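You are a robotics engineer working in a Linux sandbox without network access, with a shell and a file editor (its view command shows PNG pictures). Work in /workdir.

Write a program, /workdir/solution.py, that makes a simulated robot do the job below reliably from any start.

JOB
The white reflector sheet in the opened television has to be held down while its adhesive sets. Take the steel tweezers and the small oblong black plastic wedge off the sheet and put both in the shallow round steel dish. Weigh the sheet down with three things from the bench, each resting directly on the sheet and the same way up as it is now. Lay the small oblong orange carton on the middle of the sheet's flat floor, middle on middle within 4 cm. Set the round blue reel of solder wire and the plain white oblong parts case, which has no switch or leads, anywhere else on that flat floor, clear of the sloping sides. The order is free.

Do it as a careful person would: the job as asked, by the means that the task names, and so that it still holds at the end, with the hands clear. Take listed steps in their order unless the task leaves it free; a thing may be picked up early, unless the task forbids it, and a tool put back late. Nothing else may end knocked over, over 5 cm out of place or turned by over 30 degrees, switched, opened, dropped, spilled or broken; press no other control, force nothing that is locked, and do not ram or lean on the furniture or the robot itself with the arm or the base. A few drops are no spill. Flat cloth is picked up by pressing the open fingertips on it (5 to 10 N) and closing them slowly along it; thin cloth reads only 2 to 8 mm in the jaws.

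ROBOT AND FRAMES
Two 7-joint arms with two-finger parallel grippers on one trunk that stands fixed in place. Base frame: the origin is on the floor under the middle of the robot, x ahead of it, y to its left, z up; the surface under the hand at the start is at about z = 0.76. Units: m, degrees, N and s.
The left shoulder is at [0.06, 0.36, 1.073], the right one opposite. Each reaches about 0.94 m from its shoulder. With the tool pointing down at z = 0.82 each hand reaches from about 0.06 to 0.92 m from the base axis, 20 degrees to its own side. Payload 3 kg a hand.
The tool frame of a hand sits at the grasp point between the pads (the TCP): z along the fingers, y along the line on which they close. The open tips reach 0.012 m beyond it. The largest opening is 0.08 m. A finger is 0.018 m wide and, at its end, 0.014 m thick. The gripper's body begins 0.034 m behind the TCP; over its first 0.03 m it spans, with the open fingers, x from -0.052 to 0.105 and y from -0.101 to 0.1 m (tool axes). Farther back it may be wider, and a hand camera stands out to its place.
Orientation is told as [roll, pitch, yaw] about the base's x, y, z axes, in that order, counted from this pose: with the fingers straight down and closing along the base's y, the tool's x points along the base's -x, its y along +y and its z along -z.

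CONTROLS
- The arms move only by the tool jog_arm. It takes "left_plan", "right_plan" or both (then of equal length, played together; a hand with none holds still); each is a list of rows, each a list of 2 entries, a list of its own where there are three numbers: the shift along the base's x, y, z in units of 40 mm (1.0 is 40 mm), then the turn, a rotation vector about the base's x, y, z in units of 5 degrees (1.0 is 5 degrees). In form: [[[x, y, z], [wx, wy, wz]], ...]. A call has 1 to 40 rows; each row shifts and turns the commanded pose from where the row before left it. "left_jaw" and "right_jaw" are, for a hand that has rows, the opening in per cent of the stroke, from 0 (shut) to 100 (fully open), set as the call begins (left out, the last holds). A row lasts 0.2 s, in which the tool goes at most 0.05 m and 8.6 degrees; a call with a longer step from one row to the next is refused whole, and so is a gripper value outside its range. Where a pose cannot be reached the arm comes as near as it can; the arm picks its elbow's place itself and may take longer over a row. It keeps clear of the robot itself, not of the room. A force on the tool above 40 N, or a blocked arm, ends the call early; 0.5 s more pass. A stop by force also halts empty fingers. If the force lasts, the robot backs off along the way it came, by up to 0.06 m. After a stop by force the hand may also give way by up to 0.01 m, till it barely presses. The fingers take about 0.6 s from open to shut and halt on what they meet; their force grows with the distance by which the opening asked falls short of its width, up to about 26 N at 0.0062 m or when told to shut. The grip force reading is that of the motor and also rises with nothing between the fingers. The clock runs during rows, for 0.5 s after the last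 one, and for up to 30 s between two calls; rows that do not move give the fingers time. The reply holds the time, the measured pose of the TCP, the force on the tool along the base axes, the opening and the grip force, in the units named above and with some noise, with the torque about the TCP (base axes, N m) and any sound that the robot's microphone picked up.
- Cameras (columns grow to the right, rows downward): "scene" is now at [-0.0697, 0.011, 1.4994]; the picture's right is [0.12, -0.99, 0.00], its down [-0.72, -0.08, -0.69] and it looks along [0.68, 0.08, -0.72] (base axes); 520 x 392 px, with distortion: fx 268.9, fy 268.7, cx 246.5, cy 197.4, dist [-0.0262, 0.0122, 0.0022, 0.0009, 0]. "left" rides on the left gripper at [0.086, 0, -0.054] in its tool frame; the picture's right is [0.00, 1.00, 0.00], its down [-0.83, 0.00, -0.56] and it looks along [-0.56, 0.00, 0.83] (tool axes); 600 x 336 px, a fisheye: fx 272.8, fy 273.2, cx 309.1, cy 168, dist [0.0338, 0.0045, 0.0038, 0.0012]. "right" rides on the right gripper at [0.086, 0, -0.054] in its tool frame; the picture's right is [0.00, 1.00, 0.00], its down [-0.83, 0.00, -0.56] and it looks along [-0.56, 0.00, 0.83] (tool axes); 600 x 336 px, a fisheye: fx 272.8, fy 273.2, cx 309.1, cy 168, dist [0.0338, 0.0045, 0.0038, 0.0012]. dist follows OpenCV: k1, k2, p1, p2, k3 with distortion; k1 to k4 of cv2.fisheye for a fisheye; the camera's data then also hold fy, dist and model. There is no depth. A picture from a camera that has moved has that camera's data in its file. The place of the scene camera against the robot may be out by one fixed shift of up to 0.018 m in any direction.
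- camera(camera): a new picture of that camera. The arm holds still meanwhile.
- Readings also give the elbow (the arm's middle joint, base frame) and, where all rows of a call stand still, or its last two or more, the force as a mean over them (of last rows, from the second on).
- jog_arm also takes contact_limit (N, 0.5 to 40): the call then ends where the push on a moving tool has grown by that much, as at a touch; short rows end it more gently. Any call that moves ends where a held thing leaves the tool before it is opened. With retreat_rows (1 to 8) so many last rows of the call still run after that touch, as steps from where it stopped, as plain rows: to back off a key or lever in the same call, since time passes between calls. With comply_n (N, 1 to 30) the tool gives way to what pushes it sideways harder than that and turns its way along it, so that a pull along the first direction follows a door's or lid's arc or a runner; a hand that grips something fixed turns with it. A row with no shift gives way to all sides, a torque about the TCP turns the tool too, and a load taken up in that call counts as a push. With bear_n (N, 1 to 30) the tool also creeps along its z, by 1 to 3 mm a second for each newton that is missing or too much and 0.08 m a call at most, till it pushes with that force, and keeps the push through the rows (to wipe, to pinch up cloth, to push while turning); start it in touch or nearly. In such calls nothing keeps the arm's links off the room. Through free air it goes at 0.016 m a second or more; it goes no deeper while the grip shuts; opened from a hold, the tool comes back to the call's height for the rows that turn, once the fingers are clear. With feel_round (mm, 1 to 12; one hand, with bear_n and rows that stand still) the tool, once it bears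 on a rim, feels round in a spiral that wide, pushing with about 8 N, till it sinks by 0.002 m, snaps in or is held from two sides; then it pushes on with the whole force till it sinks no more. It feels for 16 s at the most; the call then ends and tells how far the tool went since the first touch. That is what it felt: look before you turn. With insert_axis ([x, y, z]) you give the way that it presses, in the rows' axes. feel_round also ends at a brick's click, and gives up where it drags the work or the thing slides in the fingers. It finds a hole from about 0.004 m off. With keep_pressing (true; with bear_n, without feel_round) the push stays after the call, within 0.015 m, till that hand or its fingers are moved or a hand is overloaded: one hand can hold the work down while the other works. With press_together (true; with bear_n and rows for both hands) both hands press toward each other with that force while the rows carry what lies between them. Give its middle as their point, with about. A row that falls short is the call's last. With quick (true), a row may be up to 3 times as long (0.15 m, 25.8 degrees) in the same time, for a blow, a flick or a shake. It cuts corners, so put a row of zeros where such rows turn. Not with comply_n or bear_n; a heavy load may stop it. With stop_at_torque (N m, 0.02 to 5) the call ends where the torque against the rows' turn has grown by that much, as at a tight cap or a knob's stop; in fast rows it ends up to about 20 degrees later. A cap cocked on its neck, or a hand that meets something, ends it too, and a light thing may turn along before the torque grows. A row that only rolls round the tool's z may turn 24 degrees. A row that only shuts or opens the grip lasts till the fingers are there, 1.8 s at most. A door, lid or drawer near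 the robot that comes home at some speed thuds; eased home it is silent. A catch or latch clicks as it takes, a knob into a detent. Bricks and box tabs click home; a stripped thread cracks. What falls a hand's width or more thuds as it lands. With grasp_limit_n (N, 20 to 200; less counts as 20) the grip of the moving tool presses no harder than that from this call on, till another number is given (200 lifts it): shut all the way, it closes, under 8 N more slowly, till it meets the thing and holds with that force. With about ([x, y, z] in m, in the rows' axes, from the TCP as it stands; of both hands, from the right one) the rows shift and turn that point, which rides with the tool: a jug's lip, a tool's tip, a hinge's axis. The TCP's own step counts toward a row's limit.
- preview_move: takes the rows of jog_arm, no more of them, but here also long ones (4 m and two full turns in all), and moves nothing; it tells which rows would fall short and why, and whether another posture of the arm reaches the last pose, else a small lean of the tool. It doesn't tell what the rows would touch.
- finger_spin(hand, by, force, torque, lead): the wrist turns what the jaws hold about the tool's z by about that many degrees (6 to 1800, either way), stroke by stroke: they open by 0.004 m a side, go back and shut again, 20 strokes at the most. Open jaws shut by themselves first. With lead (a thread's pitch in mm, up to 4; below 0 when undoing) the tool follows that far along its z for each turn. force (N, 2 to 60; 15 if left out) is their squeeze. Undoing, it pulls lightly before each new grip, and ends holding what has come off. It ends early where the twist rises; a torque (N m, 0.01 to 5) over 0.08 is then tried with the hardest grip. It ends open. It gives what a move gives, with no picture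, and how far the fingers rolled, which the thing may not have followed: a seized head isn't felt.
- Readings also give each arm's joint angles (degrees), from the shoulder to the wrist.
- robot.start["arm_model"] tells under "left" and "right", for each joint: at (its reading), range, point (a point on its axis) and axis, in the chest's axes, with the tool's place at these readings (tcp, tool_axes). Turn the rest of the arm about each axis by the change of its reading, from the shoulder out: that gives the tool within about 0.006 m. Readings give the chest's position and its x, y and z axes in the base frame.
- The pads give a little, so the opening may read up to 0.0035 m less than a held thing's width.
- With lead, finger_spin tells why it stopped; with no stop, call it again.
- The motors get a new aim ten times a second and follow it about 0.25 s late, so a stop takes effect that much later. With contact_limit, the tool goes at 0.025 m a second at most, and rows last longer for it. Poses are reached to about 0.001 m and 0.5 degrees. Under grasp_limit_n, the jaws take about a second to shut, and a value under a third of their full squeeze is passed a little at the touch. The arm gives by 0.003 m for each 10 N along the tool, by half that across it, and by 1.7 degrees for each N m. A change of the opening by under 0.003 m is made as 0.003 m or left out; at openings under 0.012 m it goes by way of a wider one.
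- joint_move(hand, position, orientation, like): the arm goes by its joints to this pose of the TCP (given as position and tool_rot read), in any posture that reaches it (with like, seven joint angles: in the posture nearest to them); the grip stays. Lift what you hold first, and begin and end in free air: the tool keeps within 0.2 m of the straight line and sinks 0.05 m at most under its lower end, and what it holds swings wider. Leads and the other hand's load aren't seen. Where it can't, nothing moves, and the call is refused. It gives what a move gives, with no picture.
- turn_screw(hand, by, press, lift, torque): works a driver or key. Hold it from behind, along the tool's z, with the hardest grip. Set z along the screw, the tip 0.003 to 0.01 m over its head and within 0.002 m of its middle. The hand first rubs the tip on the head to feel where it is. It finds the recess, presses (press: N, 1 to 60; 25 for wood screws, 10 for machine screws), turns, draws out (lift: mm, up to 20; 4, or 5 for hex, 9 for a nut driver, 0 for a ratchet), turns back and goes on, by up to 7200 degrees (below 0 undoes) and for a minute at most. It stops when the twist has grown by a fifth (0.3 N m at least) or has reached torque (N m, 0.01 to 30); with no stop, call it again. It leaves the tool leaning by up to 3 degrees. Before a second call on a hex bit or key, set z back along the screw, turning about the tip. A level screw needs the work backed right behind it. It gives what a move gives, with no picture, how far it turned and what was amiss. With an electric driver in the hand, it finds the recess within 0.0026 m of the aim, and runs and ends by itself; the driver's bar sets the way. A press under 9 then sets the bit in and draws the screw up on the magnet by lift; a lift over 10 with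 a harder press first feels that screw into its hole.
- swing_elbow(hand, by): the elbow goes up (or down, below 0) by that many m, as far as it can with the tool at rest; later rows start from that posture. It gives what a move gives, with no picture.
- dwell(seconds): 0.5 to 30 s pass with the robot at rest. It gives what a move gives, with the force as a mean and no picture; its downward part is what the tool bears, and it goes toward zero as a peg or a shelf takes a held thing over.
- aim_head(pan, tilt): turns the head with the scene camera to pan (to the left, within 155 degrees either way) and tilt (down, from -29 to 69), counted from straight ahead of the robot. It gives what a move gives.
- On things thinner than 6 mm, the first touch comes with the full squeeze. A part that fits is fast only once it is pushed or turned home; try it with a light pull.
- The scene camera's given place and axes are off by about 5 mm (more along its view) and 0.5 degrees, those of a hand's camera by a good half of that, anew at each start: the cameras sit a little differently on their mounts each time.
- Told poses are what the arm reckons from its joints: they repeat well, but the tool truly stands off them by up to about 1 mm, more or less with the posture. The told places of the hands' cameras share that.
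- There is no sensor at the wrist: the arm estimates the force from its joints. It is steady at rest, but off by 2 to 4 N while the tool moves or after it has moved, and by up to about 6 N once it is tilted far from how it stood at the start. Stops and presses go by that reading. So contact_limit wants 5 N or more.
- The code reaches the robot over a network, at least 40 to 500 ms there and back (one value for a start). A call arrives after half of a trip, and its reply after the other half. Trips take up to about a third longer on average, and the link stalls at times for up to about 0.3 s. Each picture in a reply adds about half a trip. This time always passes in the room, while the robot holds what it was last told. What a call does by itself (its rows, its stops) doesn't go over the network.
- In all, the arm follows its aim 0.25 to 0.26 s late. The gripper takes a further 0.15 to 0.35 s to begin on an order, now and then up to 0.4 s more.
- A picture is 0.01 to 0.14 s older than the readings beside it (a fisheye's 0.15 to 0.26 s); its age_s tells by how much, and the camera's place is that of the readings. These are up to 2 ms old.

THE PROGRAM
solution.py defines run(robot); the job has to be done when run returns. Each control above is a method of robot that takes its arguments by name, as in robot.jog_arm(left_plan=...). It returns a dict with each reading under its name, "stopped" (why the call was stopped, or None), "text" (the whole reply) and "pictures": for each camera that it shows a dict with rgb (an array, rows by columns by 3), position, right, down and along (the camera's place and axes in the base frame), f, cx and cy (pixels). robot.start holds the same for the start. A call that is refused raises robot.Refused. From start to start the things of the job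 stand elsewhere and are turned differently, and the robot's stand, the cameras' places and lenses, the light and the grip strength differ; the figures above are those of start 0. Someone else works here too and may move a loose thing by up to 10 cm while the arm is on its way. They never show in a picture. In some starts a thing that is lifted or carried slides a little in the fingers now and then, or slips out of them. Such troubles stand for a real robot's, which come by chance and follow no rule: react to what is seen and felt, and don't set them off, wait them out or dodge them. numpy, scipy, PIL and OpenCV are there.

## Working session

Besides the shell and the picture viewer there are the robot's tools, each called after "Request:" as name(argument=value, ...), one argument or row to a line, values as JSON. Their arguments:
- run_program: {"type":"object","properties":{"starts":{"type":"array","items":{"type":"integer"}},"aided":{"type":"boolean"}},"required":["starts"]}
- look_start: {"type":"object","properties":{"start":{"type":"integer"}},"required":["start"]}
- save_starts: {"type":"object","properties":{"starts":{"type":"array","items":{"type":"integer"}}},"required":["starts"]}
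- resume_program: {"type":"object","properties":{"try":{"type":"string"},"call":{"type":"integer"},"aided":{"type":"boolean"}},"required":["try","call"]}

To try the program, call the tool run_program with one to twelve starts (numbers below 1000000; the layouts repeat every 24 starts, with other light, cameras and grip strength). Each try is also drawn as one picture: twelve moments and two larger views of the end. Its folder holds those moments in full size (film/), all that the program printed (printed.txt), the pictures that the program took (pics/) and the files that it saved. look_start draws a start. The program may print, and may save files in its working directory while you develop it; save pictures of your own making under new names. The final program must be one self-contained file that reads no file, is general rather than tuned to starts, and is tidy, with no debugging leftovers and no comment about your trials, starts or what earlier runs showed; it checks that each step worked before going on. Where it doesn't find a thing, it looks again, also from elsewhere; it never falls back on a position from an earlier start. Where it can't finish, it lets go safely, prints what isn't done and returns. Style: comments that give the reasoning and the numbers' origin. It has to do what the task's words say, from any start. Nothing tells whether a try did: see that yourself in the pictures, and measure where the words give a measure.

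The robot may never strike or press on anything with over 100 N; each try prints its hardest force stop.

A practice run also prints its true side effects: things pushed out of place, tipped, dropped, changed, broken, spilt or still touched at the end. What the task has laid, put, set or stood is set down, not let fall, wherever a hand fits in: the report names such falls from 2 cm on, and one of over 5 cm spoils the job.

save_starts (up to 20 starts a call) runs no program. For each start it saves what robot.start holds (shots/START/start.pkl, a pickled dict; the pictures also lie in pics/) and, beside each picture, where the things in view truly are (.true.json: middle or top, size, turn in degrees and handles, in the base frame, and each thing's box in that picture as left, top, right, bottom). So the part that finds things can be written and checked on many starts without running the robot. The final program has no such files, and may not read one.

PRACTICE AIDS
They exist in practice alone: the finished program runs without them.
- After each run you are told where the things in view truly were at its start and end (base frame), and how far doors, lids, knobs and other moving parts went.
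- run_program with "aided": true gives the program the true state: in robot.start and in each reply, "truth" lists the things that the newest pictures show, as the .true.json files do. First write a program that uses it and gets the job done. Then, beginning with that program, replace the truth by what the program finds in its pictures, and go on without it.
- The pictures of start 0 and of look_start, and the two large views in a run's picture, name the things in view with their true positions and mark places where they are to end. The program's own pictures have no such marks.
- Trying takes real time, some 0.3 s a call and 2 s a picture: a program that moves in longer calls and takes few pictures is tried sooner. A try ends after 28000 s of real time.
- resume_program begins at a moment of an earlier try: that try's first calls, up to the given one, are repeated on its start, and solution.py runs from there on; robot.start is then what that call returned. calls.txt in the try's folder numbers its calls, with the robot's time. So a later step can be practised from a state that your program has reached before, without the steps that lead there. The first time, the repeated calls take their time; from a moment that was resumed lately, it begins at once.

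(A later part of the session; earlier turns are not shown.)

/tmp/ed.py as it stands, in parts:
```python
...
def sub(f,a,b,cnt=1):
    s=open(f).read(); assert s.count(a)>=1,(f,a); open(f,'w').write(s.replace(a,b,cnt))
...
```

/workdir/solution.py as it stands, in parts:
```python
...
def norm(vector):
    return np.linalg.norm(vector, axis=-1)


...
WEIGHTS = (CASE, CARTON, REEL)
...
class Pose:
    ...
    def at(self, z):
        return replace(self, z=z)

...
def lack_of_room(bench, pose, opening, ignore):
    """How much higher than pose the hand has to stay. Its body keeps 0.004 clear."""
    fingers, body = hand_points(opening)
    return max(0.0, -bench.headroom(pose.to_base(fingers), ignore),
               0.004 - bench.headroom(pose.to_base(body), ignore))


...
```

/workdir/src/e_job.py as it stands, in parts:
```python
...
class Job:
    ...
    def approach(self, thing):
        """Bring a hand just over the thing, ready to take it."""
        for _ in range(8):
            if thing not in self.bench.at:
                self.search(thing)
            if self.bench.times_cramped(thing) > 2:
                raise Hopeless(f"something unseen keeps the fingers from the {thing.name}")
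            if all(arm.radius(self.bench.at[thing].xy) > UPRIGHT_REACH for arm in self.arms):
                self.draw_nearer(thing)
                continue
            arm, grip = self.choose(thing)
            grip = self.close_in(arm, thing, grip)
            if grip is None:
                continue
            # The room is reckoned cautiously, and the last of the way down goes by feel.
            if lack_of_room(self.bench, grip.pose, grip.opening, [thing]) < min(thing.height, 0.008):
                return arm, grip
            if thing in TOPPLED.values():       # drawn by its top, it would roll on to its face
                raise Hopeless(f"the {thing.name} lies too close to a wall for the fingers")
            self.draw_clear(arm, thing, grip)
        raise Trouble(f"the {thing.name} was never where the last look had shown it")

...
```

```bash
cd /workdir && cat src/d_plan.py src/c_arm.py
```

```text
# ------------------------------------------------------------------- planning

@dataclass
class Grip:
    pose: Pose
    opening: float
    turn: float             # of the hand against the thing's long axis
    height: float           # of the TCP over the thing's underside
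    cost: float


@dataclass
class Berth:
    """A way to set a held thing down."""
    place: Place
    pose: Pose
    short: float            # how much higher the hand has to stop to touch nothing else
    cost: float


def grip_point(thing):
    """Along the thing from its middle: where the tweezers balance, and the toppled reel's top flange."""
    return {TWEEZERS: -0.004, TOPPLED[REEL]: 0.0115}.get(thing, 0.0)


def holding_lean(thing, yaw):
    """The hand's lean while it holds the thing level.

    Two grooves as wide as the reel's flange cross on each pad. A flange that
    got into one would stay on the opened finger, so the hand holds the reel
    tipped about the closing line, with its camera side up. On its side, the
    reel would touch the gripper's body at more than 15 degrees.
    """
    return {REEL: -22, TOPPLED[REEL]: -15}.get(thing, 0) * unit(yaw)


def hand_pose(thing, place, height, yaw, follow=1.0):
    """The hand's pose for holding a thing at place, with the TCP that high over its underside.

    A slant across the jaws need be followed only in part: they level it as they shut.
    """
    tcp = place.to_space([grip_point(thing), 0], height)
    across = unit(yaw + 90) * (place.lean @ unit(yaw + 90))
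    return Pose(tcp[:2], tcp[2], yaw, holding_lean(thing, yaw) + place.lean - (1 - follow) * across)


def carry_z(bench, thing, xy):
    """The height of the TCP that carries the thing over xy.

    Once past the frame it comes down until the thing is 0.04 over the floor or
    the dish. That still clears a box by 0.01, and keeps the fall short if it slips.
    """
    inside = (FRAME_HALF - np.abs(bench.sheet.to_local(xy))).min()
    past = (-inside if thing in SMALL else inside) - thing.length / 2
    return np.interp(past, (0.015, 0.055), (CARRY_Z, 0.820 if thing is WEDGE else 0.834))


def lack_of_room(bench, pose, opening, ignore):
    """How much higher than pose the hand has to stay. Its body keeps 0.004 clear."""
    fingers, body = hand_points(opening)
    return max(0.0, -bench.headroom(pose.to_base(fingers), ignore),
               0.004 - bench.headroom(pose.to_base(body), ignore))


def grips(bench, arm, thing):
    """The ways this arm can take the thing from above, across its width, best first.

    A wide opening forgives more. A narrow one needs less room, and comes first
    once the fingers have met something there that was not seen.
    """
    place = bench.at[thing]
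    # Flat things are taken with the very tips, as low as the ground allows. For
    # the others the tips stay 0.011 up: that clears a tester probe (0.009) beside
    # them, and puts the pads on the reel's upper flange. Another 0.010 higher,
    # they would hold too little of a box.
    lowest, highest = TIP + np.array((-0.003, bench.tip_gap) if thing in SMALL else (0.011, 0.021))
    lowest = max(lowest, thing.height / 2 + 0.002)      # a toppled weight has to stay under the gripper's body
    openings = [0.030, 0.020] if thing in SMALL else [OPEN, thing.width + 0.018, thing.width + 0.010]
    if bench.times_cramped(thing):
        openings.reverse()
    found = []
    for turn, opening, follow in product(range(0, 360, 180 if thing.period else 15), openings,
                                         (1.0, 0.5) if norm(place.lean) > 15 else (1.0,)):
        pose = arm.wound(hand_pose(thing, place, lowest, place.yaw + turn, follow))
        short = lack_of_room(bench, pose.at(pose.z - bench.tip_gap), opening, [thing])
        cost = (arm.strain(pose) + 200 * short + 0.4 * openings.index(opening)
                + (1 - follow) + norm(pose.lean) / 60)
        if place.z < DISH_FLOOR_Z and bench.frame_hides(thing, place.xy, pose.at(pose.z + HOVER).to_base(CAMERA)):
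            cost += 1.5     # the last look would not show it
        rise = min(short, highest - lowest)
        if np.isfinite(cost):
            found.append(Grip(pose.at(pose.z + rise), opening, turn, lowest + rise, cost))
    return sorted(found, key=lambda grip: grip.cost)


def dish_berths(bench, thing, grip):
    """The wedge goes a little to one side, so that the tweezers find room beside it."""
    for yaw in range(0, 360, 10):
        frame = Place(bench.at[DISH].xy, yaw)
        if thing is WEDGE:
            # Opened fingers span 0.023 each way: 0.011 aside leaves 0.005 to the wall.
            for aside in (-0.011, 0.011):
                place = Place(frame.to_base([0, aside]), yaw, DISH_FLOOR_Z)
                yield place, hand_pose(thing, place, grip.height, yaw + grip.turn), 0.0
            continue
        ahead, up = unit(TWEEZERS_PITCH) * thing.length / 2     # from the joined end to their middle
        for aside in (-0.008, -0.004, 0.0, 0.004, 0.008):
            place = Place(frame.to_base([0.003 - DISH_FLOOR_R + ahead, aside]), yaw,
                          DISH_FLOOR_Z + up, TWEEZERS_PITCH * unit(yaw))
            spine = place.to_base(np.linspace([-0.5, 0], [0.5, 0], 26) * thing.length)
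            room = bench.gap(WEDGE, spine).min() if WEDGE in bench.at else np.inf
            yield (place, hand_pose(thing, place, grip.height, yaw + grip.turn),
                   3 * float(ramp(room, 0.012, 0.003)) + 30 * abs(aside))


def floor_berths(bench, thing, grip):
    """Places on the line between the lens rows, cheaper the more room they leave.

    For a thing that belongs elsewhere they are a halfway stop, where the other
    arm can take it over.
    """
    floor = bench.floor
    others = [(other, place) for other, place in bench.at.items() if other is not thing]
    if thing is not CARTON and not bench.is_done(CARTON):
        others.append((CARTON, floor))
    rim = np.vstack([edge_points(thing.outline, 0.02, 2)[0].reshape(-1, 2), [0, 0]])
    for along, turn in product(np.linspace(-0.24, 0.24, 49), range(0, 360, 90)):
        place = Place(floor.to_base([along, 0]), floor.yaw + turn, FLOOR_Z)
        room = min([bench.band_margin(thing, place)]
                   + [bench.gap(other, place.to_base(rim), at).min() for other, at in others])
        if room < 0.005:
            continue
        cost = 4 * float(ramp(room, 0.04, 0.0))
        if thing is CARTON:
            cost += 0 if abs(along) < 0.005 else 20 + 50 * abs(along)
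        elif thing in SMALL:
            cost += 40 + 10 * norm(place.xy - bench.at.get(DISH, floor).xy)
        else:
            cost += 0.25 - abs(along)       # outer places first: they leave room for the next
        if thing is CASE and REEL in bench.at and along * floor.to_local(bench.at[REEL].xy)[0] > 0:
            cost += 1.5                     # the reel's own side is kept for the reel
        yaw = place.yaw + (grip.turn if thing.period else 0)
        yield place, hand_pose(thing, place, grip.height, yaw), cost


def berths(bench, arm, thing, grip, blocked=()):
    """The ways this arm can set the thing down from that grip, best first."""
    options = list(floor_berths(bench, thing, grip))
    if thing in SMALL and DISH in bench.at:
        options += dish_berths(bench, thing, grip)
    found = []
    for place, pose, cost in options:
        pose = arm.wound(pose)
        cost += arm.strain(pose) + abs(pose.yaw - grip.pose.yaw) / 400
        if np.isfinite(cost) and all(norm(place.xy - xy) > 0.07 for xy in blocked):
            short = lack_of_room(bench, pose, thing.release_opening, [thing, DISH])
            found.append(Berth(place, pose, short, cost + 400 * short))
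    return sorted(found, key=lambda berth: berth.cost)


def transfers(bench, arms, thing):
    """All (arm, grip, berth) that would move the thing, best first."""
    found = []
    for arm in arms:
        for grip in grips(bench, arm, thing)[:4]:
            found += [(arm, grip, berth) for berth in varied(berths(bench, arm, thing, grip))]
    return sorted(found, key=lambda way: way[1].cost + way[2].cost)


def varied(sorted_berths, count=4):
    """The best few that differ enough for one to work where another does not."""
    chosen = []
    for berth in sorted_berths:
        if all(norm(berth.pose.xy - c.pose.xy) > 0.08 or abs(berth.pose.yaw - c.pose.yaw) > 35
               for c in chosen):
            chosen.append(berth)
            if len(chosen) == count:
                break
    return chosen


def detour(bench, arm, thing, end):
    """The pose, in a list, by which a held weight goes round the dish to end; none if it need not.

    If it slips, it lands upright on level ground. On the dish it would topple, and upset what lies there.
    """
    def cost(corners):
        chain = [arm.pose, *corners, end]
        total = sum(0.05 + 0.03 * arm.strain(corner) for corner in corners)
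        for a, b in zip(chain, chain[1:]):
            xy = np.linspace(a.xy, b.xy, 40)
            room = np.min([bench.gap(other, xy) for other in bench.at if other is not thing], axis=0)
            # A stretch counts up to nine times where the thing overhangs another, or comes within 0.02 of it.
            total += norm(b.xy - a.xy) * (1 + 8 * ramp(room - thing.width / 2, 0.02, -0.01).mean())
        return total

    ways = [[]]
    if thing not in SMALL and DISH in bench.at:
        for distance, angle in product((0.10, 0.125, 0.15), range(0, 360, 15)):
            xy = bench.at[DISH].xy + distance * unit(angle)
            # The television's near side stands at the bench's edge: stay within its floor's width.
            if abs(bench.sheet.to_local(xy)[1]) < FLOOR_HALF[1]:
                legs = norm(xy - [arm.pose.xy, end.xy])
                yaw = np.interp(legs[0], (0, legs.sum()), (arm.pose.yaw, end.yaw))
                ways.append([Pose(xy, carry_z(bench, thing, xy), yaw, holding_lean(thing, yaw))])
    return min(ways, key=cost)


def slides_freely(bench, thing, shift):
    """Whether the thing, slid by shift, gets 0.008 clear of all else and stays so."""
    place = bench.at[thing]
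    rim = place.to_base(edge_points(thing.outline, 0.02, 2)[0].reshape(-1, 2))
    swept = np.vstack([rim + part * shift for part in (0.5, 0.75, 1.0)])
    return bench.headroom(np.insert(swept, 2, place.z + 0.003, axis=1), [thing], 0.008) > 0


def clearing_shift(bench, thing, grip):
    """The slide that makes room for a grip, with 0.01 to spare a side; if it can, short and across the thing."""
    def drawback(shift):
        short = lack_of_room(bench, replace(grip.pose, xy=grip.pose.xy + shift), grip.opening + 0.02, [thing])
        return not slides_freely(bench, thing, shift), max(short, 0.003)

    return min((length * unit(bench.at[thing].yaw + turn)
                for length, turn in product((0.03, 0.06), (90, -90, 45, -45, 135, -135, 0, 180))), key=drawback)


def drag_shifts(bench, arm, thing):
    """Shifts to free places where the arm can take the thing from straight above, shortest first."""
    xy = bench.at[thing].xy
    shifts = []
    for swerve in (0, 15, -15, 30, -30, 45, -45, 60, -60):
        way = np.outer(np.arange(0.02, 0.25, 0.005), unit(arm.heading(xy) + 180 + swerve))
        shifts += list(way[arm.radius(xy + way) < UPRIGHT_REACH - 0.02][:1])
    return sorted((shift for shift in shifts if slides_freely(bench, thing, shift)), key=norm)


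def press_pose(arm, spot, top, opening, heading):
    """The tip of the outer finger on a spot, leaning no more than the reach asks for.

    The jaws open along the line from the shoulder, so that the outer finger
    reaches farthest. The inner one then hangs lower, in front of the box; by
    0.024 at most, as the box is 0.026 high. None if the spot is too far.
    """
    leans = np.arange(4, 32)
    cos, sin = unit(leans)
    tcp_xy = spot - np.outer(opening / 2 * cos + TIP * sin, unit(heading))
    tcp_z = top - opening / 2 * sin + TIP * cos
    spare = np.where((opening + FINGER) * sin < 0.024, arm.reach(tcp_z, leans) - arm.radius(tcp_xy), -1.0)
    best = np.minimum(spare, 0.008).argmax()    # the first that leaves 0.008, else the most
    if spare[best] < -0.002:
        return None
    return arm.wound(Pose(tcp_xy[best], tcp_z[best], heading - arm.sign * 90, leans[best] * unit(heading)))


def drag_path(bench, arm, thing):
    """(opening, poses) that slide the thing toward upright reach, or None."""
    place = bench.at[thing]
    top = place.z + thing.height
    offsets = product(np.linspace(-0.5, 0.5, 7) * (thing.length - thing.width), np.linspace(-0.012, 0.012, 7))
    offsets = sorted(offsets, key=lambda offset: abs(offset[0]) + 20 * abs(offset[1]))
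    for offset, shift, opening in product(offsets, drag_shifts(bench, arm, thing), np.arange(0.032, OPEN, 0.008)):
        spot = place.to_base(offset)
        if abs(offset[1]) > 0.005:
            # Pulled far by its edge a box would roll over: fetch it 0.02, then press anew.
            shift = shift * 0.02 / norm(shift)
        poses = [press_pose(arm, spot + part * shift, top, opening, arm.heading(spot))
                 for part in np.linspace(0, 1, 9)]
        fingers, body = hand_points(opening)
        inner_finger = fingers[fingers[:, 1] * arm.sign < 0]
        if (all(poses) and bench.headroom(poses[0].to_base(inner_finger), [], 0.003) > 0
                and all(bench.headroom(pose.to_base(fingers), [thing], 0.003) > 0
                        and bench.headroom(pose.to_base(body), [thing]) > 0.003 for pose in poses)):
            return opening, poses
    return None


# ------------------------------------------------------------------- the arms

OPEN = 0.080                # the largest opening
TIP = 0.012                 # the fingertips reach this far beyond the TCP
FINGER = 0.014              # and are this thick
CAMERA = (0.086, 0, -0.054)                 # in the tool frame
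# Things cross the frame, and are looked at, with the TCP at this height: a held box
# passes 0.02 over it, and what lies below is in the middle of the picture.
CARRY_Z = 0.860
HOVER = 0.030               # over a grip's pose: the tips are then 0.012 over the highest thing
# Upper arm and forearm span 0.720 when straight; 0.003 less keeps the elbow bent.
ARM_SPAN = 0.717
WRIST_BACK, WRIST_ASIDE = 0.207, 0.088      # from the TCP to the wrist's centre
UPRIGHT_REACH = 0.795       # from the shoulder, fingers straight down, by these figures
# Nearer to the shoulder than this the elbow is folded to its stop and has to swing out.
FOLDED_REACH = 0.32
DOWN = np.diag([-1.0, 1.0, -1.0])           # tool axes at roll = pitch = yaw = 0
CLOSELY, ROUGHLY = (0.004, 2.5), (0.03, 10)     # distance and angle by which a pose may be missed
STILL = [[0.0, 0.0, 0.0], [0.0, 0.0, 0.0]]
SLIP_STOP = "left the tool"                 # the robot's words when a grip gives way


@dataclass
class Pose:
    """A pose of the TCP. Yaw counts on past 180, as the wrist's last joint does."""
    xy: np.ndarray
    z: float
    yaw: float
    # The way the fingers point off the vertical: a level direction times degrees.
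    lean: np.ndarray = field(default_factory=lambda: np.zeros(2))

    @property
    def position(self):
        return np.append(self.xy, self.z)

    @property
    def turn(self):
        return swing(self.lean) * Rotation.from_euler("z", self.yaw, degrees=True)

    def to_base(self, tool_points):
        return self.position + np.asarray(tool_points) @ (self.turn.as_matrix() @ DOWN).T

    def at(self, z):
        return replace(self, z=z)

    def overhead(self):
        """At carrying height, without a lean that would turn the camera away from the ground."""
        z = max(CARRY_Z, self.z + 0.065)        # the end of a box that lies on the frame stands that high
        return Pose(self.xy, z, self.yaw, unit(self.yaw) * min(self.lean @ unit(self.yaw), 0))


def hand_points(opening):
    """Points on the hand's underside in the tool frame: (fingers, body with camera)."""
    half = opening / 2
    # A finger thickens to 0.027 toward its root.
    profile = [(half, TIP), (half + FINGER / 2, TIP), *np.linspace((half + FINGER, TIP), (half + 0.027, -0.024), 10)]
    fingers = [(x, side * y, z) for x in (-0.009, 0, 0.009) for side in (-1, 1) for y, z in profile]
    body = list(product((-0.052, -0.02, 0.01, 0.035), np.linspace(-0.101, 0.101, 17), [-0.034]))
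    camera = list(product(np.linspace(0.05, 0.105, 5), (-0.02, 0, 0.02), [-0.034]))
    return np.array(fingers), np.array(body + camera)


def even(xy):
    """The relief of a way that neither rises nor falls."""
    return 0.0


class Arm:
    def __init__(self, robot, side):
        self.robot, self.side = robot, side
        self.sign = 1 if side == "left" else -1
        self.reply = robot.start
        shoulder = np.add(self.reply["chest position"], self.reply["arm_model"][side]["point"][0])
        self.shoulder, self.shoulder_z = shoulder[:2], shoulder[2]
        self.pose = self.measured_pose()
        self.held = None
        self.white = self.offset = None     # of its camera, from the first picture

    @property
    def opening(self):
        return self.reply[f"{self.side}_width"]

    def measured_pose(self):
        position = np.array(self.reply[f"{self.side}_position"])
        turn = Rotation.from_euler("xyz", self.reply[f"{self.side}_tool_rot"], degrees=True)
        fingers = turn.apply([0, 0, -1])
        lean = unit(bearing(fingers)) * np.degrees(np.arccos(min(1.0, -fingers[2])))
        pose = Pose(position[:2], position[2], 0.0, lean)
        yaw = bearing((pose.turn.inv() * turn).apply([1, 0, 0]))
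        # The last joint tells which of the equal angles the wrist is really wound to.
        wound = self.heading(pose.xy) + self.sign * self.reply[f"{self.side}_joint angles"][6]
        return replace(pose, yaw=yaw + 360 * round((wound - yaw) / 360))

    def heading(self, xy):
        return bearing(xy - self.shoulder)

    def radius(self, xy):
        return norm(xy - self.shoulder)

    def reach(self, z, lean):
        """How far from the shoulder the TCP gets with the fingers leaning outward."""
        cos, sin = unit(lean)
        drop = self.shoulder_z - (z + WRIST_BACK * cos - WRIST_ASIDE * sin)
        return np.sqrt(ARM_SPAN ** 2 - drop ** 2) + WRIST_BACK * sin + WRIST_ASIDE * cos

    def wound(self, pose):
        """The pose with its yaw as near as can be to the middle of the last joint (-45)."""
        middle = self.heading(pose.xy) - self.sign * 45
        return replace(pose, yaw=pose.yaw + 360 * round((middle - pose.yaw) / 360))

    def strain(self, pose):
        """A cost for a wound pose: near 0 where it is easy, infinite out of reach."""
        radius = self.radius(pose.to_base([0, 0, -WRIST_BACK])[:2])
        twist = abs(pose.yaw - self.heading(pose.xy) + self.sign * 45)
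        # The joint goes 164 each way; a swung elbow uses up to 15 of that.
        if radius > UPRIGHT_REACH or twist > 150:
            return np.inf
        return float(ramp(radius, 0.74, UPRIGHT_REACH) + 8 * ramp(radius, FOLDED_REACH, 0.2)
                     + ramp(twist, 120, 150) + twist / 600)

    def rows(self, start, end, step, turn, relief=even):
        """Rows from start to end: straight, but round the shoulder, with soft ends.

        On top of that the way rises and falls with relief, a height for each xy.
        """
        angle = abs(end.yaw - start.yaw) + norm(end.lean - start.lean)
        count = int(np.ceil(max(norm(end.position - start.position) / step, angle / turn, 1)))
        nearest = min(self.radius(start.xy), self.radius(end.xy), FOLDED_REACH)
        heights = [pose.z - relief(pose.xy) for pose in (start, end)]
        rows, last = [], start
        for part in np.append((np.arange(count) + 0.5) / count, 1.0):
            xy = start.xy + part * (end.xy - start.xy)
            xy = self.shoulder + unit(self.heading(xy)) * max(self.radius(xy), nearest)
            pose = Pose(xy, relief(xy) + np.interp(part, (0, 1), heights),
                        start.yaw + part * (end.yaw - start.yaw), start.lean + part * (end.lean - start.lean))
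            spin = (pose.turn * last.turn.inv()).as_rotvec(degrees=True)
            rows.append([((pose.position - last.position) / 0.04).tolist(), (spin / 5).tolist()])
            last = pose
        return rows

    def can_follow(self, poses):
        """Ask the robot whether this chain of poses is in reach and clear of itself."""
        chain = [self.pose] + poses
        rows = [row for a, b in zip(chain, chain[1:]) for row in self.rows(a, b, 0.15, 45)]
        try:
            return "fall short" not in self.robot.preview_move(**{f"{self.side}_plan": rows})["text"]
        except self.robot.Refused:
            return False

    def play(self, rows, end, opening=None, **options):
        """Run rows that lead to end. False if the robot stopped them early."""
        if opening is not None:
            options[f"{self.side}_jaw"] = float(np.clip(100 * opening / OPEN, 0, 100))
        for first in range(0, len(rows), 40):
            self.reply = self.robot.jog_arm(**{f"{self.side}_plan": rows[first:first + 40]}, **options)
            self.pose = self.measured_pose()
            if self.reply["stopped"]:
                return False
        # Rows add to the commanded pose, which the reading misses by about
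        # 0.001: count on from the commanded one as long as the two agree.
        if self.is_at(end, 0.0025, 1.2):
            self.pose = end
        return True

    def is_at(self, pose, distance, angle):
        return (norm(self.pose.position - pose.position) < distance
                and np.degrees((self.pose.turn * pose.turn.inv()).magnitude()) < angle)

    def move(self, pose, opening=None, within=CLOSELY, relief=even):
        """Go through free air; more gently with a thing in the fingers."""
        step, turn = (0.028, 6.0) if self.held else (0.040, 8.0)
        for _ in range(3):      # a further go takes up what a long move fell short by
            self.play(self.rows(self.pose, pose, step, turn, relief), pose, opening)
            stop = self.reply["stopped"]
            self.check_hold()
            if stop and SLIP_STOP not in stop:
                raise Trouble(f"the {self.side} arm was stopped: {stop}")
            if self.is_at(pose, *within):
                return
        raise Trouble(f"the {self.side} arm did not get to its pose")

    def rise(self):
        if self.pose.z < CARRY_Z - 0.004:
            self.move(self.pose.at(CARRY_Z))

    def travel(self, pose, opening=None):
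        """Rise, then go to a pose that only has to be met roughly: the work there begins with a look."""
        self.rise()
        self.move(pose, opening, ROUGHLY)

    def park(self):
        """High up at its own side, out of the other arm's way and of the head's view."""
        pose = Pose(self.shoulder + 0.45 * unit(self.sign * 35), 1.08, self.sign * 20)
        if not self.is_at(pose, *ROUGHLY):
            self.travel(pose)
            # Near a joint's stop the elbow swings out, and may stay there. It reaches best from on top.
            if abs(self.reply[f"{self.side}_joint angles"][2]) > 45:
                self.reply = self.robot.swing_elbow(hand=self.side, by=0.3)
                self.pose = self.measured_pose()

    def feel_to(self, pose, force, step):
        """Move until the push on the tool has grown by force. True if it touched."""
        touched = not self.play(self.rows(self.pose, pose, step, 3.0), pose, contact_limit=force)
        self.check_hold()
        return touched

    def touch_down(self, pose, beyond, force=5):
        """Go down to a touch expected at pose. Returns how much higher it ended.

        The force reading jumps by up to 4 N as the arm sets off, so the quick
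        part stops at 10 N. The last 0.006 go at 0.005 m/s: with the stop 0.25 s
        late, that presses little more than a millimetre too far.
        """
        if not self.feel_to(pose.at(pose.z + 0.006), 10, 0.005):
            self.feel_to(pose.at(pose.z - beyond), force, 0.001)
        return self.pose.z - pose.z

    def slide_along(self, poses):
        """Follow the poses at 0.025 m/s, as far under or over them as the tool now is.

        Sliding a box takes about 5 N; at 18 N it has met something.
        """
        chain = [self.pose] + [pose.at(pose.z + self.pose.z - poses[0].z) for pose in poses[1:]]
        rows = [row for a, b in zip(chain, chain[1:]) for row in self.rows(a, b, 0.005, 2.0)]
        self.play(rows, chain[-1], contact_limit=18)

    def nudge(self, up):
        pose = self.pose.at(self.pose.z + up)
        self.play(self.rows(self.pose, pose, 0.002, 3.0), pose)

    def set_jaws(self, opening):
        # Five rows and the pause after them cover 0.75 s of delay and 0.6 s of stroke.
        self.play([STILL] * 5, self.pose, opening)

    def release(self):
        thing, self.held = self.held, None
        self.set_jaws(thing.release_opening)

    def check_hold(self):
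        """Raise Slipped if the fingers no longer hold their thing."""
        if not self.held:
            return
        if SLIP_STOP in (self.reply["stopped"] or ""):
            # They may catch it again, the reel by its winding: let them come to rest first.
            self.play([STILL] * 3, self.pose)
        if self.opening < 0.4 * self.held.width:
            thing, self.held = self.held, None
            raise Slipped(f"the {thing.name} slipped out of the fingers")
```

```bash
cd /workdir && cat dev/x_edge2.py dev/x_drop.py dev/mkresume.py dev/brief.py build.py dev/suffix.py
```

```text
# practice only: let each weight go over the frame and record how it comes to lie
_rng = np.random.default_rng(int(_tm.time() * 1000) % 100000); _mv = Arm.move; _dropped = set()
def _move(s, pose, *a, **k):
    if s.held in (CARTON, REEL) and 'relief' in k and s.held not in _dropped:
        th = s.held; b = _job[0].bench; want = _rng.uniform(-.016, -.005); ps = np.linspace(0, 1, 400)
        ins = np.array([(FRAME_HALF - np.abs(b.sheet.to_local(s.pose.xy + p * (pose.xy - s.pose.xy)))).min() for p in ps])
        if ins.max() > want > ins[0]:
            _dropped.add(th); p = ps[np.argmax(ins > want)]; a0 = s.pose
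            _mv(s, Pose(a0.xy + p * (pose.xy - a0.xy), CARRY_Z, a0.yaw + p * (pose.yaw - a0.yaw), a0.lean + p * (pose.lean - a0.lean)), within=ROUGHLY)
            s.set_jaws(min(th.width + .012, .08)); s.set_jaws(0.); _log('DROPPED', th.name, round(want, 3), s.pose.xy.round(3), round(s.pose.yaw)); s.check_hold()
    _mv(s, pose, *a, **k)
Arm.move = _move

# stress (practice only): open the jaws once per thing at a random point of its way
_rng = np.random.default_rng(int(_tm.time() * 1000) % 100000); _dropped = set(); _mv = Arm.move
def _move(s, pose, *a, **k):
    if s.held and 'relief' in k and s.held not in _dropped and s.held in DROP:
        th = s.held; _dropped.add(th); rows = s.rows(s.pose, pose, .028, 6., k['relief']); n = int(len(rows) * _rng.uniform(*SPAN))
        if n: s.play(rows[:n], s.pose)
        s.play(rows[n:n + 4], s.pose, min(th.width + .012, .08)); s.set_jaws(0.); _log('DROPPED', th.name, n, len(rows), s.pose.xy.round(3)); s.check_hold()
    _mv(s, pose, *a, **k)
Arm.move = _move
DROP = SMALL; SPAN = (.2, .75)
_settle = Job.settle
def _st(s, th):
    if th not in DROP or th in _dropped: return
    t0 = _now[0]; _settle(s, th); t = _T.get(_N[th]); _log('SETTLED', th.name, s.bench.is_done(th), round(_now[0] - t0), t['centre'], t['tilt'])
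Job.settle = _st
Job.inspect = lambda s: None
# mkresume.py 021_start54 pic THING -> dev/x_resume.py ; prints the call number of that picture
from data import *
run,pic,name=sys.argv[1],int(sys.argv[2]),sys.argv[3]
P,C=load('runs/'+run); c=[c for c in C if c['pic']==pic][0]; b=bench_of(c,P); q=P[pic]
T=pickle.load(open(f'runs/{run}/finds.pkl','rb'))['pics'][pic]['time']
print('call',next(l.split()[0] for l in open(f'runs/{run}/calls.txt') if float(l.split()[1])>=T-.06))
am=pickle.load(open('shots/15/start.pkl','rb'))['arm_model']
at=', '.join(f'{n}: Place(np.array({p.xy.round(4).tolist()}), {p.yaw:.1f}, {p.z})' for n in ('WEDGE','TWEEZERS','CARTON','REEL','CASE','DISH') for t,p in b.at.items() if t is globals()[n])
open('dev/x_resume.py','w').write(f'''
def _run(robot):
    robot.start.setdefault('arm_model', {{s: dict(point=[p]) for s, p in {[(s,list(map(float,am[s]['point'][0]))) for s in ('left','right')]}}})
    job = Job(robot); _job.append(job); b = job.bench = Bench(Place(np.array({b.sheet.xy.tolist()}), {b.sheet.yaw}))
    b.at = {{{at}}}; b.astray[{name}] = b.at[{name}].xy; job.bare_way = True; job.view_way_again = lambda t: None
    arm = min(job.arms, key=lambda a: a.pose.z); arm.white = np.array({q.white.tolist()}); arm.offset = np.array({(q.axes@(q.position-q.data['position'])).tolist()})
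    job.settle({name}); job.withdraw(); print([t.name for t in job.undone()])
''')
# brief.py RUN t0 t1 : compact log
import sys,re
for l in open(f'runs/{sys.argv[1].replace("_","_start")}/log.txt'):
    try: t=float(l.split()[0])
    except Exception: continue
    if not float(sys.argv[2])<=t<=float(sys.argv[3]): continue
    l=l.rstrip(); m=re.search(r"jog (\w)\w+ (\d+) \{(.*?)\} \[(.*?)\] \[(.*?)\] F \[(.*?)\] w (\S+) q \[.*?\](.*)",l)
    if m:
        if len(sys.argv)>4 and not m[8].strip() and 'contact' not in m[3] and "w': 0.0" not in m[3]: continue
        if m[2]=='2' and not m[3] and not m[8].strip(): continue
        st='' if not m[8].strip() else ('OVER' if 'passed' in m[8] else 'touch' if 'changed' in m[8] else m[8][:60])
        print(t,m[1],m[2],re.sub(r"'|\w+_|: ",'',m[3]),m[4].replace('0.','.').replace(',',''),'|',*[round(float(x)) for x in m[5].split(',')],'w',m[7],st)
    elif ' FIND ' in l:
        if len(sys.argv)<=4: print(t,re.sub(r' r 0.\d+| \d+\.\ds$|of solder wire |orange |white parts ','',l.split('FIND ')[1]))
    elif 'Grip(' in l: print(t,'grip',*re.findall(r'opening=[\d.]{,5}|cost=\D*[\d.]{,4}',l))
    elif not re.search('EDGE|->|APPROACH|PICK|CARRY',l): print(l.strip()[:110])
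import sys,glob
s=''.join(open(f).read() for f in sorted(glob.glob('src/[a-z]_*.py'))).replace('#COLOURS\n',open('src/colours.py').read())
open('dev/sol.py','w').write(s)
mode=sys.argv[1] if len(sys.argv)>1 else 'final'
if mode=='lib': sys.exit()
if mode=='final': s=''.join(l for l in s.splitlines(True) if '#DEV' not in l)
if mode!='final': s+=f'\nUSE_TRUTH={mode=="truth"}\n'+open('dev/suffix.py').read()
for extra in sys.argv[2:]: s+=open(extra).read()
open('solution.py','w').write(s)


# ---- DEV ONLY
import pickle as _pk, time as _tm, builtins as _bi, traceback as _tb
_f = open('log.txt', 'w'); _T = {}; _calls = []; _pics = []; _now = [0]
_N = {WEDGE: 'black plastic wedge', TWEEZERS: 'steel tweezers', CARTON: 'orange carton', REEL: 'reel of solder wire', CASE: 'white parts case', DISH: 'steel screw dish'}
_N.update({v: _N[k] for k, v in TOPPLED.items()})
def _log(*a): _f.write(f'{_now[0]:6.1f} ' + ' '.join(map(str, a)) + '\n'); _f.flush()
def print(*a): _log('PRINT', *a); _bi.print(*a)
class _Rob:
    def __init__(s, r): s.r = r; s.start = r.start; s.Refused = r.Refused; s.note(r.start)
    def note(s, rep):
        _now[0] = rep.get('time', _now[0]); tr = rep.get('truth')
        if tr:
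            for t in (tr['things'] if isinstance(tr, dict) else tr): _T[t['name']] = dict(t, t=_now[0])
    def __getattr__(s, n):
        def f(**k):
            try: rep = getattr(s.r, n)(**k)
            except s.Refused as e: _log('REFUSED', n, e); raise
            s.note(rep)
            if n == 'jog_arm':
                h = 'left' if 'left_plan' in k else 'right'
                _log('  jog', h, len(k[h + '_plan']), {a: round(b, 1) for a, b in k.items() if 'plan' not in a}, rep[h + '_position'], rep[h + '_tool_rot'], 'F', rep[h + '_ft_force'], 'w', rep[h + '_width'], 'q', [round(q) for q in rep[h + '_joint angles']], rep['stopped'] or '', [l for l in rep['text'].split('\n') if 'sound' in l or 'heard' in l] or '')
            if n == 'preview_move' and 'every row' not in rep['text']: _log('  PREVIEW', rep['text'])
            return rep
        return f
_find = find_thing
def find_thing(picture, thing, surfaces, xy, radius, *more):
    t0 = _tm.process_time(); p = _find(picture, thing, surfaces, xy, radius, *more); dt = _tm.process_time() - t0
    if not hasattr(picture, 'idx'):
        picture.idx = len(_pics); picture.truth = dict(_T); _pics.append(dict(data=picture.data, white=picture.white, valid=picture.valid, truth=dict(_T), offset=picture.axes @ (picture.position - picture.data['position']), side='', time=_now[0]))
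    t = picture.truth.get(_N[thing])
    _calls.append(dict(pic=picture.idx, thing=_N[thing], xy=xy, radius=radius, at={_N[k]: (v.xy, v.yaw, v.z, v.lean) for k, v in surfaces.at.items()}, fallen={_N[k]: v for k, v in surfaces.astray.items()}, bare=tuple(_pair), expected=len(more) > 1, sheet=(_job[0].bench.sheet.xy, _job[0].bench.sheet.yaw), got=p and (p.xy, p.yaw, p.score)))
    msg = 'none' if p is None else f'{p.xy.round(4)} {p.yaw:.0f} s={p.score:.2f}' + (f' lean={norm(p.lean):.0f} z={p.to_space([0, 0], thing.height / 2)[2]:.3f}' if norm(p.lean) > 1 else '')
    if t and p: msg += f' err={((p.to_space([0, 0], thing.height / 2)[:2] - t["centre"][:2]) * 1000).round(1)}'
    _log('FIND', thing.name, 'pic', picture.idx, 'r', radius, msg, 'true', t and (t['centre'], t['yaw'], t['tilt']), f'{dt:.1f}s')
    if USE_TRUTH and t:
        return Place(np.array(t['centre'][:2]), t['yaw'] if thing.period else 0., t['centre'][2] - thing.height / 2, score=1.) if norm(np.array(t['centre'][:2]) - xy) < radius else None
    return p
_job = []
_fs = fit_sheet
def fit_sheet(picture, guess):
    r = _fs(picture, guess)
    if picture.data['model'] == 'fisheye':
        picture.idx = len(_pics); picture.truth = dict(_T); _pics.append(dict(data=picture.data, white=picture.white, valid=picture.valid, truth=dict(_T), offset=picture.axes @ (picture.position - picture.data['position']), side='', time=_now[0], guess=(guess.xy, guess.yaw)))
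    return r
_pair = []; _gc = ground_changes
def ground_changes(bench, a, b, unseen):
    for picture in (a, b):
        if not hasattr(picture, 'idx'):
            picture.idx = len(_pics); picture.truth = dict(_T); _pics.append(dict(data=picture.data, white=picture.white, valid=picture.valid, truth=dict(_T), offset=picture.axes @ (picture.position - picture.data['position']), side='', time=_now[0]))
    _pair[:] = a.idx, b.idx, unseen; return _gc(bench, a, b, unseen)
_ep = Job.edge_in_place
def _epl(s, p): r = _ep(s, p); _log('EDGE', round(r, 3)); return r
Job.edge_in_place = _epl
def _wrap(n):
    g = getattr(Job, n)
    def f(s, *a, **k):
        if not _job: _job.append(s)
        _log(n.upper(), *[getattr(x, 'name', getattr(x, 'side', '')) for x in a]); r = g(s, *a, **k)
        if n in ('carry',): _log('   ->', r)
        if n == 'approach' and r: _log('   ->', r[0].side, r[1])
        if n == 'find_television': _log('   -> SHEET', s.bench.sheet, s.bench.floor.xy, _T.get('backlight pan of the television'))
        return r
    setattr(Job, n, f)
for _n in ('find_television', 'survey', 'search', 'look_around', 'draw_nearer', 'approach', 'pick', 'carry', 'put', 'confirm', 'tip_upright', 'draw_clear', 'inspect', 'withdraw'): _wrap(_n)
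_run = run
def run(robot):
    try: _run(_Rob(robot))
    except Exception: _log(_tb.format_exc()); raise
    finally:
        for p in _pics:
            p['data'] = dict(p['data']); p['data']['rgb'] = cv2.imencode('.png', np.asarray(p['data']['rgb']))[1]; p['valid'] = cv2.imencode('.png', p['valid'])[1]
        _pk.dump(dict(pics=_pics, calls=_calls), open('finds.pkl', 'wb'))
```

```bash
cd /workdir && cat dev/ed.py && python3 - <<'E'
import sys; sys.path.insert(0,'dev')
from ed import *
sub('src/e_job.py','''            # The room is reckoned cautiously, and the last of the way down goes by feel.
            if lack_of_room(self.bench, grip.pose, grip.opening, [thing]) < min(thing.height, 0.008):
                return arm, grip
''','''            # The room is reckoned cautiously, and the last of the way down goes by feel. A weight
            # that leans on something is tried as it is: drawn off its prop, it could topple.
            if (lack_of_room(self.bench, grip.pose, grip.opening, [thing]) < min(thing.height, 0.008)
                    or thing in WEIGHTS and norm(self.bench.at[thing].lean) > 10):
                return arm, grip
''')
E
python3 build.py log dev/x_edge2.py && python3 -c "import ast;ast.parse(open('solution.py').read())"
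```

```text
import re
def sub(f,a,b,cnt=1):
    s=open(f).read(); assert s.count(a)>=1,(f,a); open(f,'w').write(s.replace(a,b,cnt))
def between(f,a,b,new):
    s=open(f).read(); i=s.index(a); j=s.index(b,i+1) if b else len(s); open(f,'w').write(s[:i]+new+s[j:])
```

Request:
run_program(
  starts=[54,58,60,53],
  aided=true,
)

```text
start 54: the program ran to its end; ended at 436 s after 262 calls; force stops 0; side effects: none; picture: runs/028_start54/film.png
truly, at the start (base frame, m): steel tweezers middle [0.389, 0.192, 0.773], turned -4.0 degrees; steel screw dish middle [0.448, -0.177, 0.774], turned 38.0 degrees; black plastic wedge middle [0.398, 0.08, 0.777], turned -90.0 degrees; orange carton middle [0.74, -0.01, 0.775], turned 131.0 degrees; backlight pan of the television top [0.395, 0.3, 0.773], turned -90.0 degrees; white parts case middle [0.273, -0.252, 0.777], turned 160.0 degrees; reel of solder wire middle [0.412, -0.301, 0.773], turned -83.0 degrees; heart pattern blanket middle [0.585, 0.193, 0.761], its own corners [[0.21, 0.683, 0.761], [0.21, -0.265, 0.761], [0.96, -0.265, 0.761], [0.96, 0.532, 0.761]], 100% lying open; black lead of the LED tester middle [0.591, 0.279, 0.764]; red lead of the LED tester middle [0.581, 0.294, 0.764]; sprung leg of the steel tweezers middle [0.388, 0.192, 0.776], turned to 3.4 degrees (shut 0.0, open 4.0); white reflector sheet middle [0.401, 0.299, 0.782], its own corners [[0.201, 0.648, 0.809], [0.201, -0.048, 0.809], [0.602, -0.048, 0.808], [0.602, 0.648, 0.808]], 100% lying open; opened television middle [0.4, 0.298, 0.788], turned -90.0 degrees; red probe of the LED tester middle [0.55, -0.173, 0.766], turned -98.0 degrees; black probe of the LED tester middle [0.58, -0.173, 0.766], turned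 -98.0 degrees; black stand foot of the television middle [0.664, 0.429, 0.768], turned -164.0 degrees
truly, at the end (base frame, m): steel tweezers middle [0.439, -0.2, 0.781], turned -90.0 degrees; steel screw dish middle [0.448, -0.176, 0.774], turned 38.0 degrees; black plastic wedge middle [0.46, -0.178, 0.77], turned -90.0 degrees; orange carton middle [0.391, 0.3, 0.785], turned 90.0 degrees; backlight pan of the television top [0.395, 0.3, 0.773], turned -90.0 degrees; white parts case middle [0.392, 0.48, 0.786], turned 90.0 degrees; reel of solder wire middle [0.391, 0.089, 0.784], turned -108.0 degrees; red lead of the multimeter middle [0.389, 0.689, 0.758]; black lead of the multimeter middle [0.349, 0.688, 0.746]; white diffuser plate middle [0.585, -0.595, 0.761], turned 0.0 degrees; LED strip tester middle [0.682, 0.633, 0.78], turned -92.0 degrees; range dial of the multimeter middle [0.691, 0.83, 0.809], turned to -0.0 degrees (shut -180.0, open 180.0); black stand foot of the television middle [0.664, 0.429, 0.768], turned -164.0 degrees; white reflector sheet middle [0.402, 0.298, 0.782], its own corners [[0.201, 0.647, 0.808], [0.201, -0.049, 0.808], [0.602, -0.048, 0.809], [0.602, 0.647, 0.809]], 100% lying open; opened television middle [0.4, 0.298, 0.788], turned -90.0 degrees
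truly, parts that move: sprung leg of the steel tweezers turns from 0 (shut) to 4 (open) degrees: 3.4 at the start, 3.4 to 3.4 on the way, 3.4 at the end; red rocker switch of the LED tester turns from -12 (shut) to 12 (open) degrees: -12 at the start, -12 to -12 on the way, -12 at the end; range dial of the multimeter turns from -180 (shut) to 180 (open) degrees: -0 at the start, -0 to -0 on the way, -0 at the end; top drawer of the chest slides from 0 (shut) to 380 (open) mm: 0 at the start, 0 to 0 on the way, 0 at the end; second drawer of the chest slides from 0 (shut) to 380 (open) mm: 0 at the start, 0 to 0 on the way, 0 at the end
Note: the orange carton slipped out of the fingers.
Note: the orange carton lies on its side.
Note: the toppled orange carton was tipped back, against the way it seems to have fallen.
Note: the reel of solder wire slipped out of the fingers.
Note: the reel of solder wire lies on its side.
Note: the toppled reel of solder wire was tipped back, against the way it seems to have fallen.
Done: tweezers and wedge are in the dish; carton, reel and case rest on the sheet.

start 58: the program ran to its end; ended at 329 s after 202 calls; force stops 0; side effects: solder reel tipped; picture: runs/028_start58/film.png
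truly, at the start (base frame, m): steel tweezers middle [0.389, 0.242, 0.773], turned -4.0 degrees; steel screw dish middle [0.452, -0.173, 0.774], turned -97.0 degrees; black plastic wedge middle [0.398, 0.131, 0.777], turned -81.0 degrees; orange carton middle [0.764, 0.333, 0.775], turned -9.0 degrees; backlight pan of the television top [0.395, 0.35, 0.773], turned -90.0 degrees; white parts case middle [0.251, -0.154, 0.777], turned 142.0 degrees; reel of solder wire middle [0.312, -0.255, 0.773], turned 85.0 degrees; white reflector sheet middle [0.401, 0.349, 0.782], its own corners [[0.201, 0.698, 0.809], [0.201, 0.002, 0.809], [0.602, 0.002, 0.808], [0.602, 0.698, 0.808]], 100% lying open; opened television middle [0.4, 0.348, 0.788], turned -90.0 degrees; sprung leg of the steel tweezers middle [0.388, 0.242, 0.776], turned to 3.4 degrees (shut 0.0, open 4.0); black probe of the LED tester middle [0.58, -0.122, 0.766], turned -98.0 degrees; red probe of the LED tester middle [0.55, -0.122, 0.766], turned -98.0 degrees; heart pattern blanket middle [0.585, 0.243, 0.761], its own corners [[0.21, 0.733, 0.761], [0.21, -0.215, 0.761], [0.96, -0.215, 0.761], [0.96, 0.582, 0.761]], 100% lying open; red lead of the LED tester middle [0.581, 0.344, 0.764]; black lead of the LED tester middle [0.591, 0.329, 0.764]; black stand foot of the television middle [0.664, 0.479, 0.768], turned -164.0 degrees
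truly, at the end (base frame, m): steel tweezers middle [0.454, -0.197, 0.781], turned -70.0 degrees; steel screw dish middle [0.452, -0.172, 0.774], turned -96.0 degrees; black plastic wedge middle [0.464, -0.171, 0.77], turned -79.0 degrees; orange carton middle [0.392, 0.357, 0.785], turned -90.0 degrees; backlight pan of the television top [0.395, 0.35, 0.773], turned -90.0 degrees; white parts case middle [0.392, 0.536, 0.786], turned 90.0 degrees; reel of solder wire middle [0.392, 0.145, 0.785], turned -80.0 degrees; red lead of the multimeter middle [0.389, 0.739, 0.758]; white diffuser plate middle [0.585, -0.545, 0.761], turned 0.0 degrees; black lead of the multimeter middle [0.349, 0.738, 0.746]; white reflector sheet middle [0.402, 0.349, 0.782], its own corners [[0.201, 0.697, 0.809], [0.202, 0.001, 0.808], [0.602, 0.002, 0.809], [0.602, 0.698, 0.808]], 100% lying open; LED strip tester middle [0.682, 0.683, 0.78], turned -92.0 degrees; opened television middle [0.4, 0.349, 0.788], turned -90.0 degrees; black stand foot of the television middle [0.664, 0.479, 0.768], turned -164.0 degrees; red lead of the LED tester middle [0.581, 0.344, 0.764]
truly, parts that move: sprung leg of the steel tweezers turns from 0 (shut) to 4 (open) degrees: 3.4 at the start, 3.4 to 3.4 on the way, 3.4 at the end; red rocker switch of the LED tester turns from -12 (shut) to 12 (open) degrees: -12 at the start, -12 to -12 on the way, -12 at the end; top drawer of the chest slides from 0 (shut) to 380 (open) mm: 0 at the start, 0 to 0 on the way, 0 at the end
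Note: the orange carton slipped out of the fingers.
Note: the reel of solder wire slipped out of the fingers.
Done: tweezers and wedge are in the dish; carton, reel and case rest on the sheet.

start 60: the program ran to its end; ended at 484 s after 272 calls; force stops 0; side effects: orange carton was dropped, not set down; orange carton was let fall 5 cm into its place; picture: runs/028_start60/film.png
truly, at the start (base frame, m): steel tweezers middle [0.389, 0.192, 0.773], turned -4.0 degrees; steel screw dish middle [0.429, -0.219, 0.774], turned -44.0 degrees; black plastic wedge middle [0.398, 0.08, 0.777], turned -91.0 degrees; orange carton middle [0.665, -0.025, 0.775], turned -108.0 degrees; backlight pan of the television top [0.395, 0.3, 0.773], turned -90.0 degrees; white parts case middle [0.27, -0.22, 0.777], turned -124.0 degrees; reel of solder wire middle [0.329, -0.337, 0.773], turned -93.0 degrees; black lead of the LED tester middle [0.591, 0.279, 0.764]; heart pattern blanket middle [0.585, 0.193, 0.761], its own corners [[0.21, 0.683, 0.761], [0.21, -0.265, 0.761], [0.96, -0.265, 0.761], [0.96, 0.532, 0.761]], 100% lying open; red lead of the LED tester middle [0.581, 0.294, 0.764]; white reflector sheet middle [0.401, 0.299, 0.782], its own corners [[0.201, 0.648, 0.809], [0.201, -0.048, 0.809], [0.602, -0.048, 0.808], [0.602, 0.648, 0.808]], 100% lying open; opened television middle [0.4, 0.298, 0.788], turned -90.0 degrees; black probe of the LED tester middle [0.58, -0.173, 0.766], turned -98.0 degrees; sprung leg of the steel tweezers middle [0.388, 0.192, 0.776], turned to 3.4 degrees (shut 0.0, open 4.0); red probe of the LED tester middle [0.55, -0.173, 0.766], turned -98.0 degrees; black stand foot of the television middle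 [0.664, 0.429, 0.768], turned -164.0 degrees
truly, at the end (base frame, m): steel tweezers middle [0.422, -0.242, 0.781], turned -95.0 degrees; steel screw dish middle [0.429, -0.22, 0.774], turned -44.0 degrees; black plastic wedge middle [0.439, -0.22, 0.77], turned -91.0 degrees; orange carton middle [0.631, 0.033, 0.782], turned -98.0 degrees; backlight pan of the television top [0.395, 0.3, 0.773], turned -90.0 degrees; white parts case middle [0.39, 0.486, 0.786], turned -91.0 degrees; reel of solder wire middle [0.395, 0.093, 0.785], turned -80.0 degrees; red lead of the multimeter middle [0.389, 0.689, 0.758]; black lead of the multimeter middle [0.349, 0.688, 0.746]; white diffuser plate middle [0.585, -0.595, 0.761], turned 0.0 degrees; LED strip tester middle [0.682, 0.633, 0.78], turned -92.0 degrees; range dial of the multimeter middle [0.691, 0.83, 0.809], turned to -0.0 degrees (shut -180.0, open 180.0); black stand foot of the television middle [0.664, 0.429, 0.768], turned -164.0 degrees; white reflector sheet middle [0.399, 0.299, 0.784], its own corners [[0.203, 0.65, 0.808], [0.195, -0.046, 0.815], [0.597, -0.05, 0.809], [0.603, 0.645, 0.809]], 100% lying open; opened television middle [0.4, 0.298, 0.788], turned -90.0 degrees
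truly, parts that move: sprung leg of the steel tweezers turns from 0 (shut) to 4 (open) degrees: 3.4 at the start, 3.3 to 3.6 on the way, 3.4 at the end; red rocker switch of the LED tester turns from -12 (shut) to 12 (open) degrees: -12 at the start, -12 to -12 on the way, -12 at the end; range dial of the multimeter turns from -180 (shut) to 180 (open) degrees: -0 at the start, -0 to -0 on the way, -0 at the end; top drawer of the chest slides from 0 (shut) to 380 (open) mm: 0 at the start, 0 to 0 on the way, 0 at the end
Note: the white parts case slipped out of the fingers.
Note: the orange carton slipped out of the fingers.
Note: the orange carton lies on its side.
Note: the toppled orange carton lies too close to a wall for the fingers.
Note: the reel of solder wire slipped out of the fingers.
Note: the reel of solder wire lies on its side.
Note: the toppled reel of solder wire was tipped back, against the way it seems to have fallen.
Note: the reel of solder wire slipped out of the fingers.
Note: the toppled orange carton lies too close to a wall for the fingers.
Not done, or not seen in its place: orange carton.

start 53: the program ran to its end; ended at 432 s after 236 calls; force stops 0; side effects: none; picture: runs/028_start53/film.png
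truly, at the start (base frame, m): steel tweezers middle [0.389, 0.142, 0.773], turned -4.0 degrees; steel screw dish middle [0.463, -0.217, 0.774], turned 175.0 degrees; black plastic wedge middle [0.398, 0.03, 0.777], turned -91.0 degrees; orange carton middle [0.8, -0.08, 0.775], turned 10.0 degrees; backlight pan of the television top [0.395, 0.25, 0.773], turned -90.0 degrees; white parts case middle [0.31, -0.174, 0.777], turned -174.0 degrees; reel of solder wire middle [0.497, -0.399, 0.773], turned 38.0 degrees; heart pattern blanket middle [0.585, 0.143, 0.761], its own corners [[0.21, 0.633, 0.761], [0.21, -0.315, 0.761], [0.96, -0.315, 0.761], [0.96, 0.482, 0.761]], 100% lying open; black lead of the LED tester middle [0.591, 0.229, 0.764]; sprung leg of the steel tweezers middle [0.388, 0.142, 0.776], turned to 3.4 degrees (shut 0.0, open 4.0); red lead of the LED tester middle [0.581, 0.244, 0.764]; red probe of the LED tester middle [0.55, -0.223, 0.766], turned -98.0 degrees; white reflector sheet middle [0.401, 0.249, 0.782], its own corners [[0.201, 0.598, 0.809], [0.201, -0.098, 0.809], [0.602, -0.098, 0.808], [0.602, 0.598, 0.808]], 100% lying open; black probe of the LED tester middle [0.58, -0.223, 0.766], turned -98.0 degrees; opened television middle [0.4, 0.248, 0.788], turned -90.0 degrees; black stand foot of the television middle [0.664, 0.379, 0.768], turned -164.0 degrees
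truly, at the end (base frame, m): steel tweezers middle [0.463, -0.238, 0.781], turned -94.0 degrees; steel screw dish middle [0.464, -0.216, 0.774], turned 176.0 degrees; black plastic wedge middle [0.453, -0.218, 0.77], turned -100.0 degrees; orange carton middle [0.393, 0.244, 0.785], turned 90.0 degrees; backlight pan of the television top [0.395, 0.25, 0.773], turned -90.0 degrees; white parts case middle [0.394, 0.429, 0.786], turned -91.0 degrees; reel of solder wire middle [0.392, 0.037, 0.785], turned 48.0 degrees; red lead of the multimeter middle [0.389, 0.639, 0.758]; black lead of the multimeter middle [0.349, 0.638, 0.746]; white diffuser plate middle [0.585, -0.645, 0.761], turned 0.0 degrees; LED strip tester middle [0.682, 0.583, 0.78], turned -92.0 degrees; range dial of the multimeter middle [0.691, 0.78, 0.809], turned to -0.0 degrees (shut -180.0, open 180.0)
truly, parts that move: sprung leg of the steel tweezers turns from 0 (shut) to 4 (open) degrees: 3.4 at the start, 3.4 to 3.4 on the way, 3.4 at the end; range dial of the multimeter turns from -180 (shut) to 180 (open) degrees: -0 at the start, -0 to -0 on the way, -0 at the end; red rocker switch of the LED tester turns from -12 (shut) to 12 (open) degrees: -12 at the start, -12 to -12 on the way, -12 at the end; top drawer of the chest slides from 0 (shut) to 380 (open) mm: 0 at the start, 0 to 0 on the way, 0 at the end
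Note: the orange carton slipped out of the fingers.
Note: the reel of solder wire slipped out of the fingers.
Note: the reel of solder wire lies on its side.
Note: the toppled reel of solder wire was tipped back, against the way it seems to have fallen.
Done: tweezers and wedge are in the dish; carton, reel and case rest on the sheet.
```

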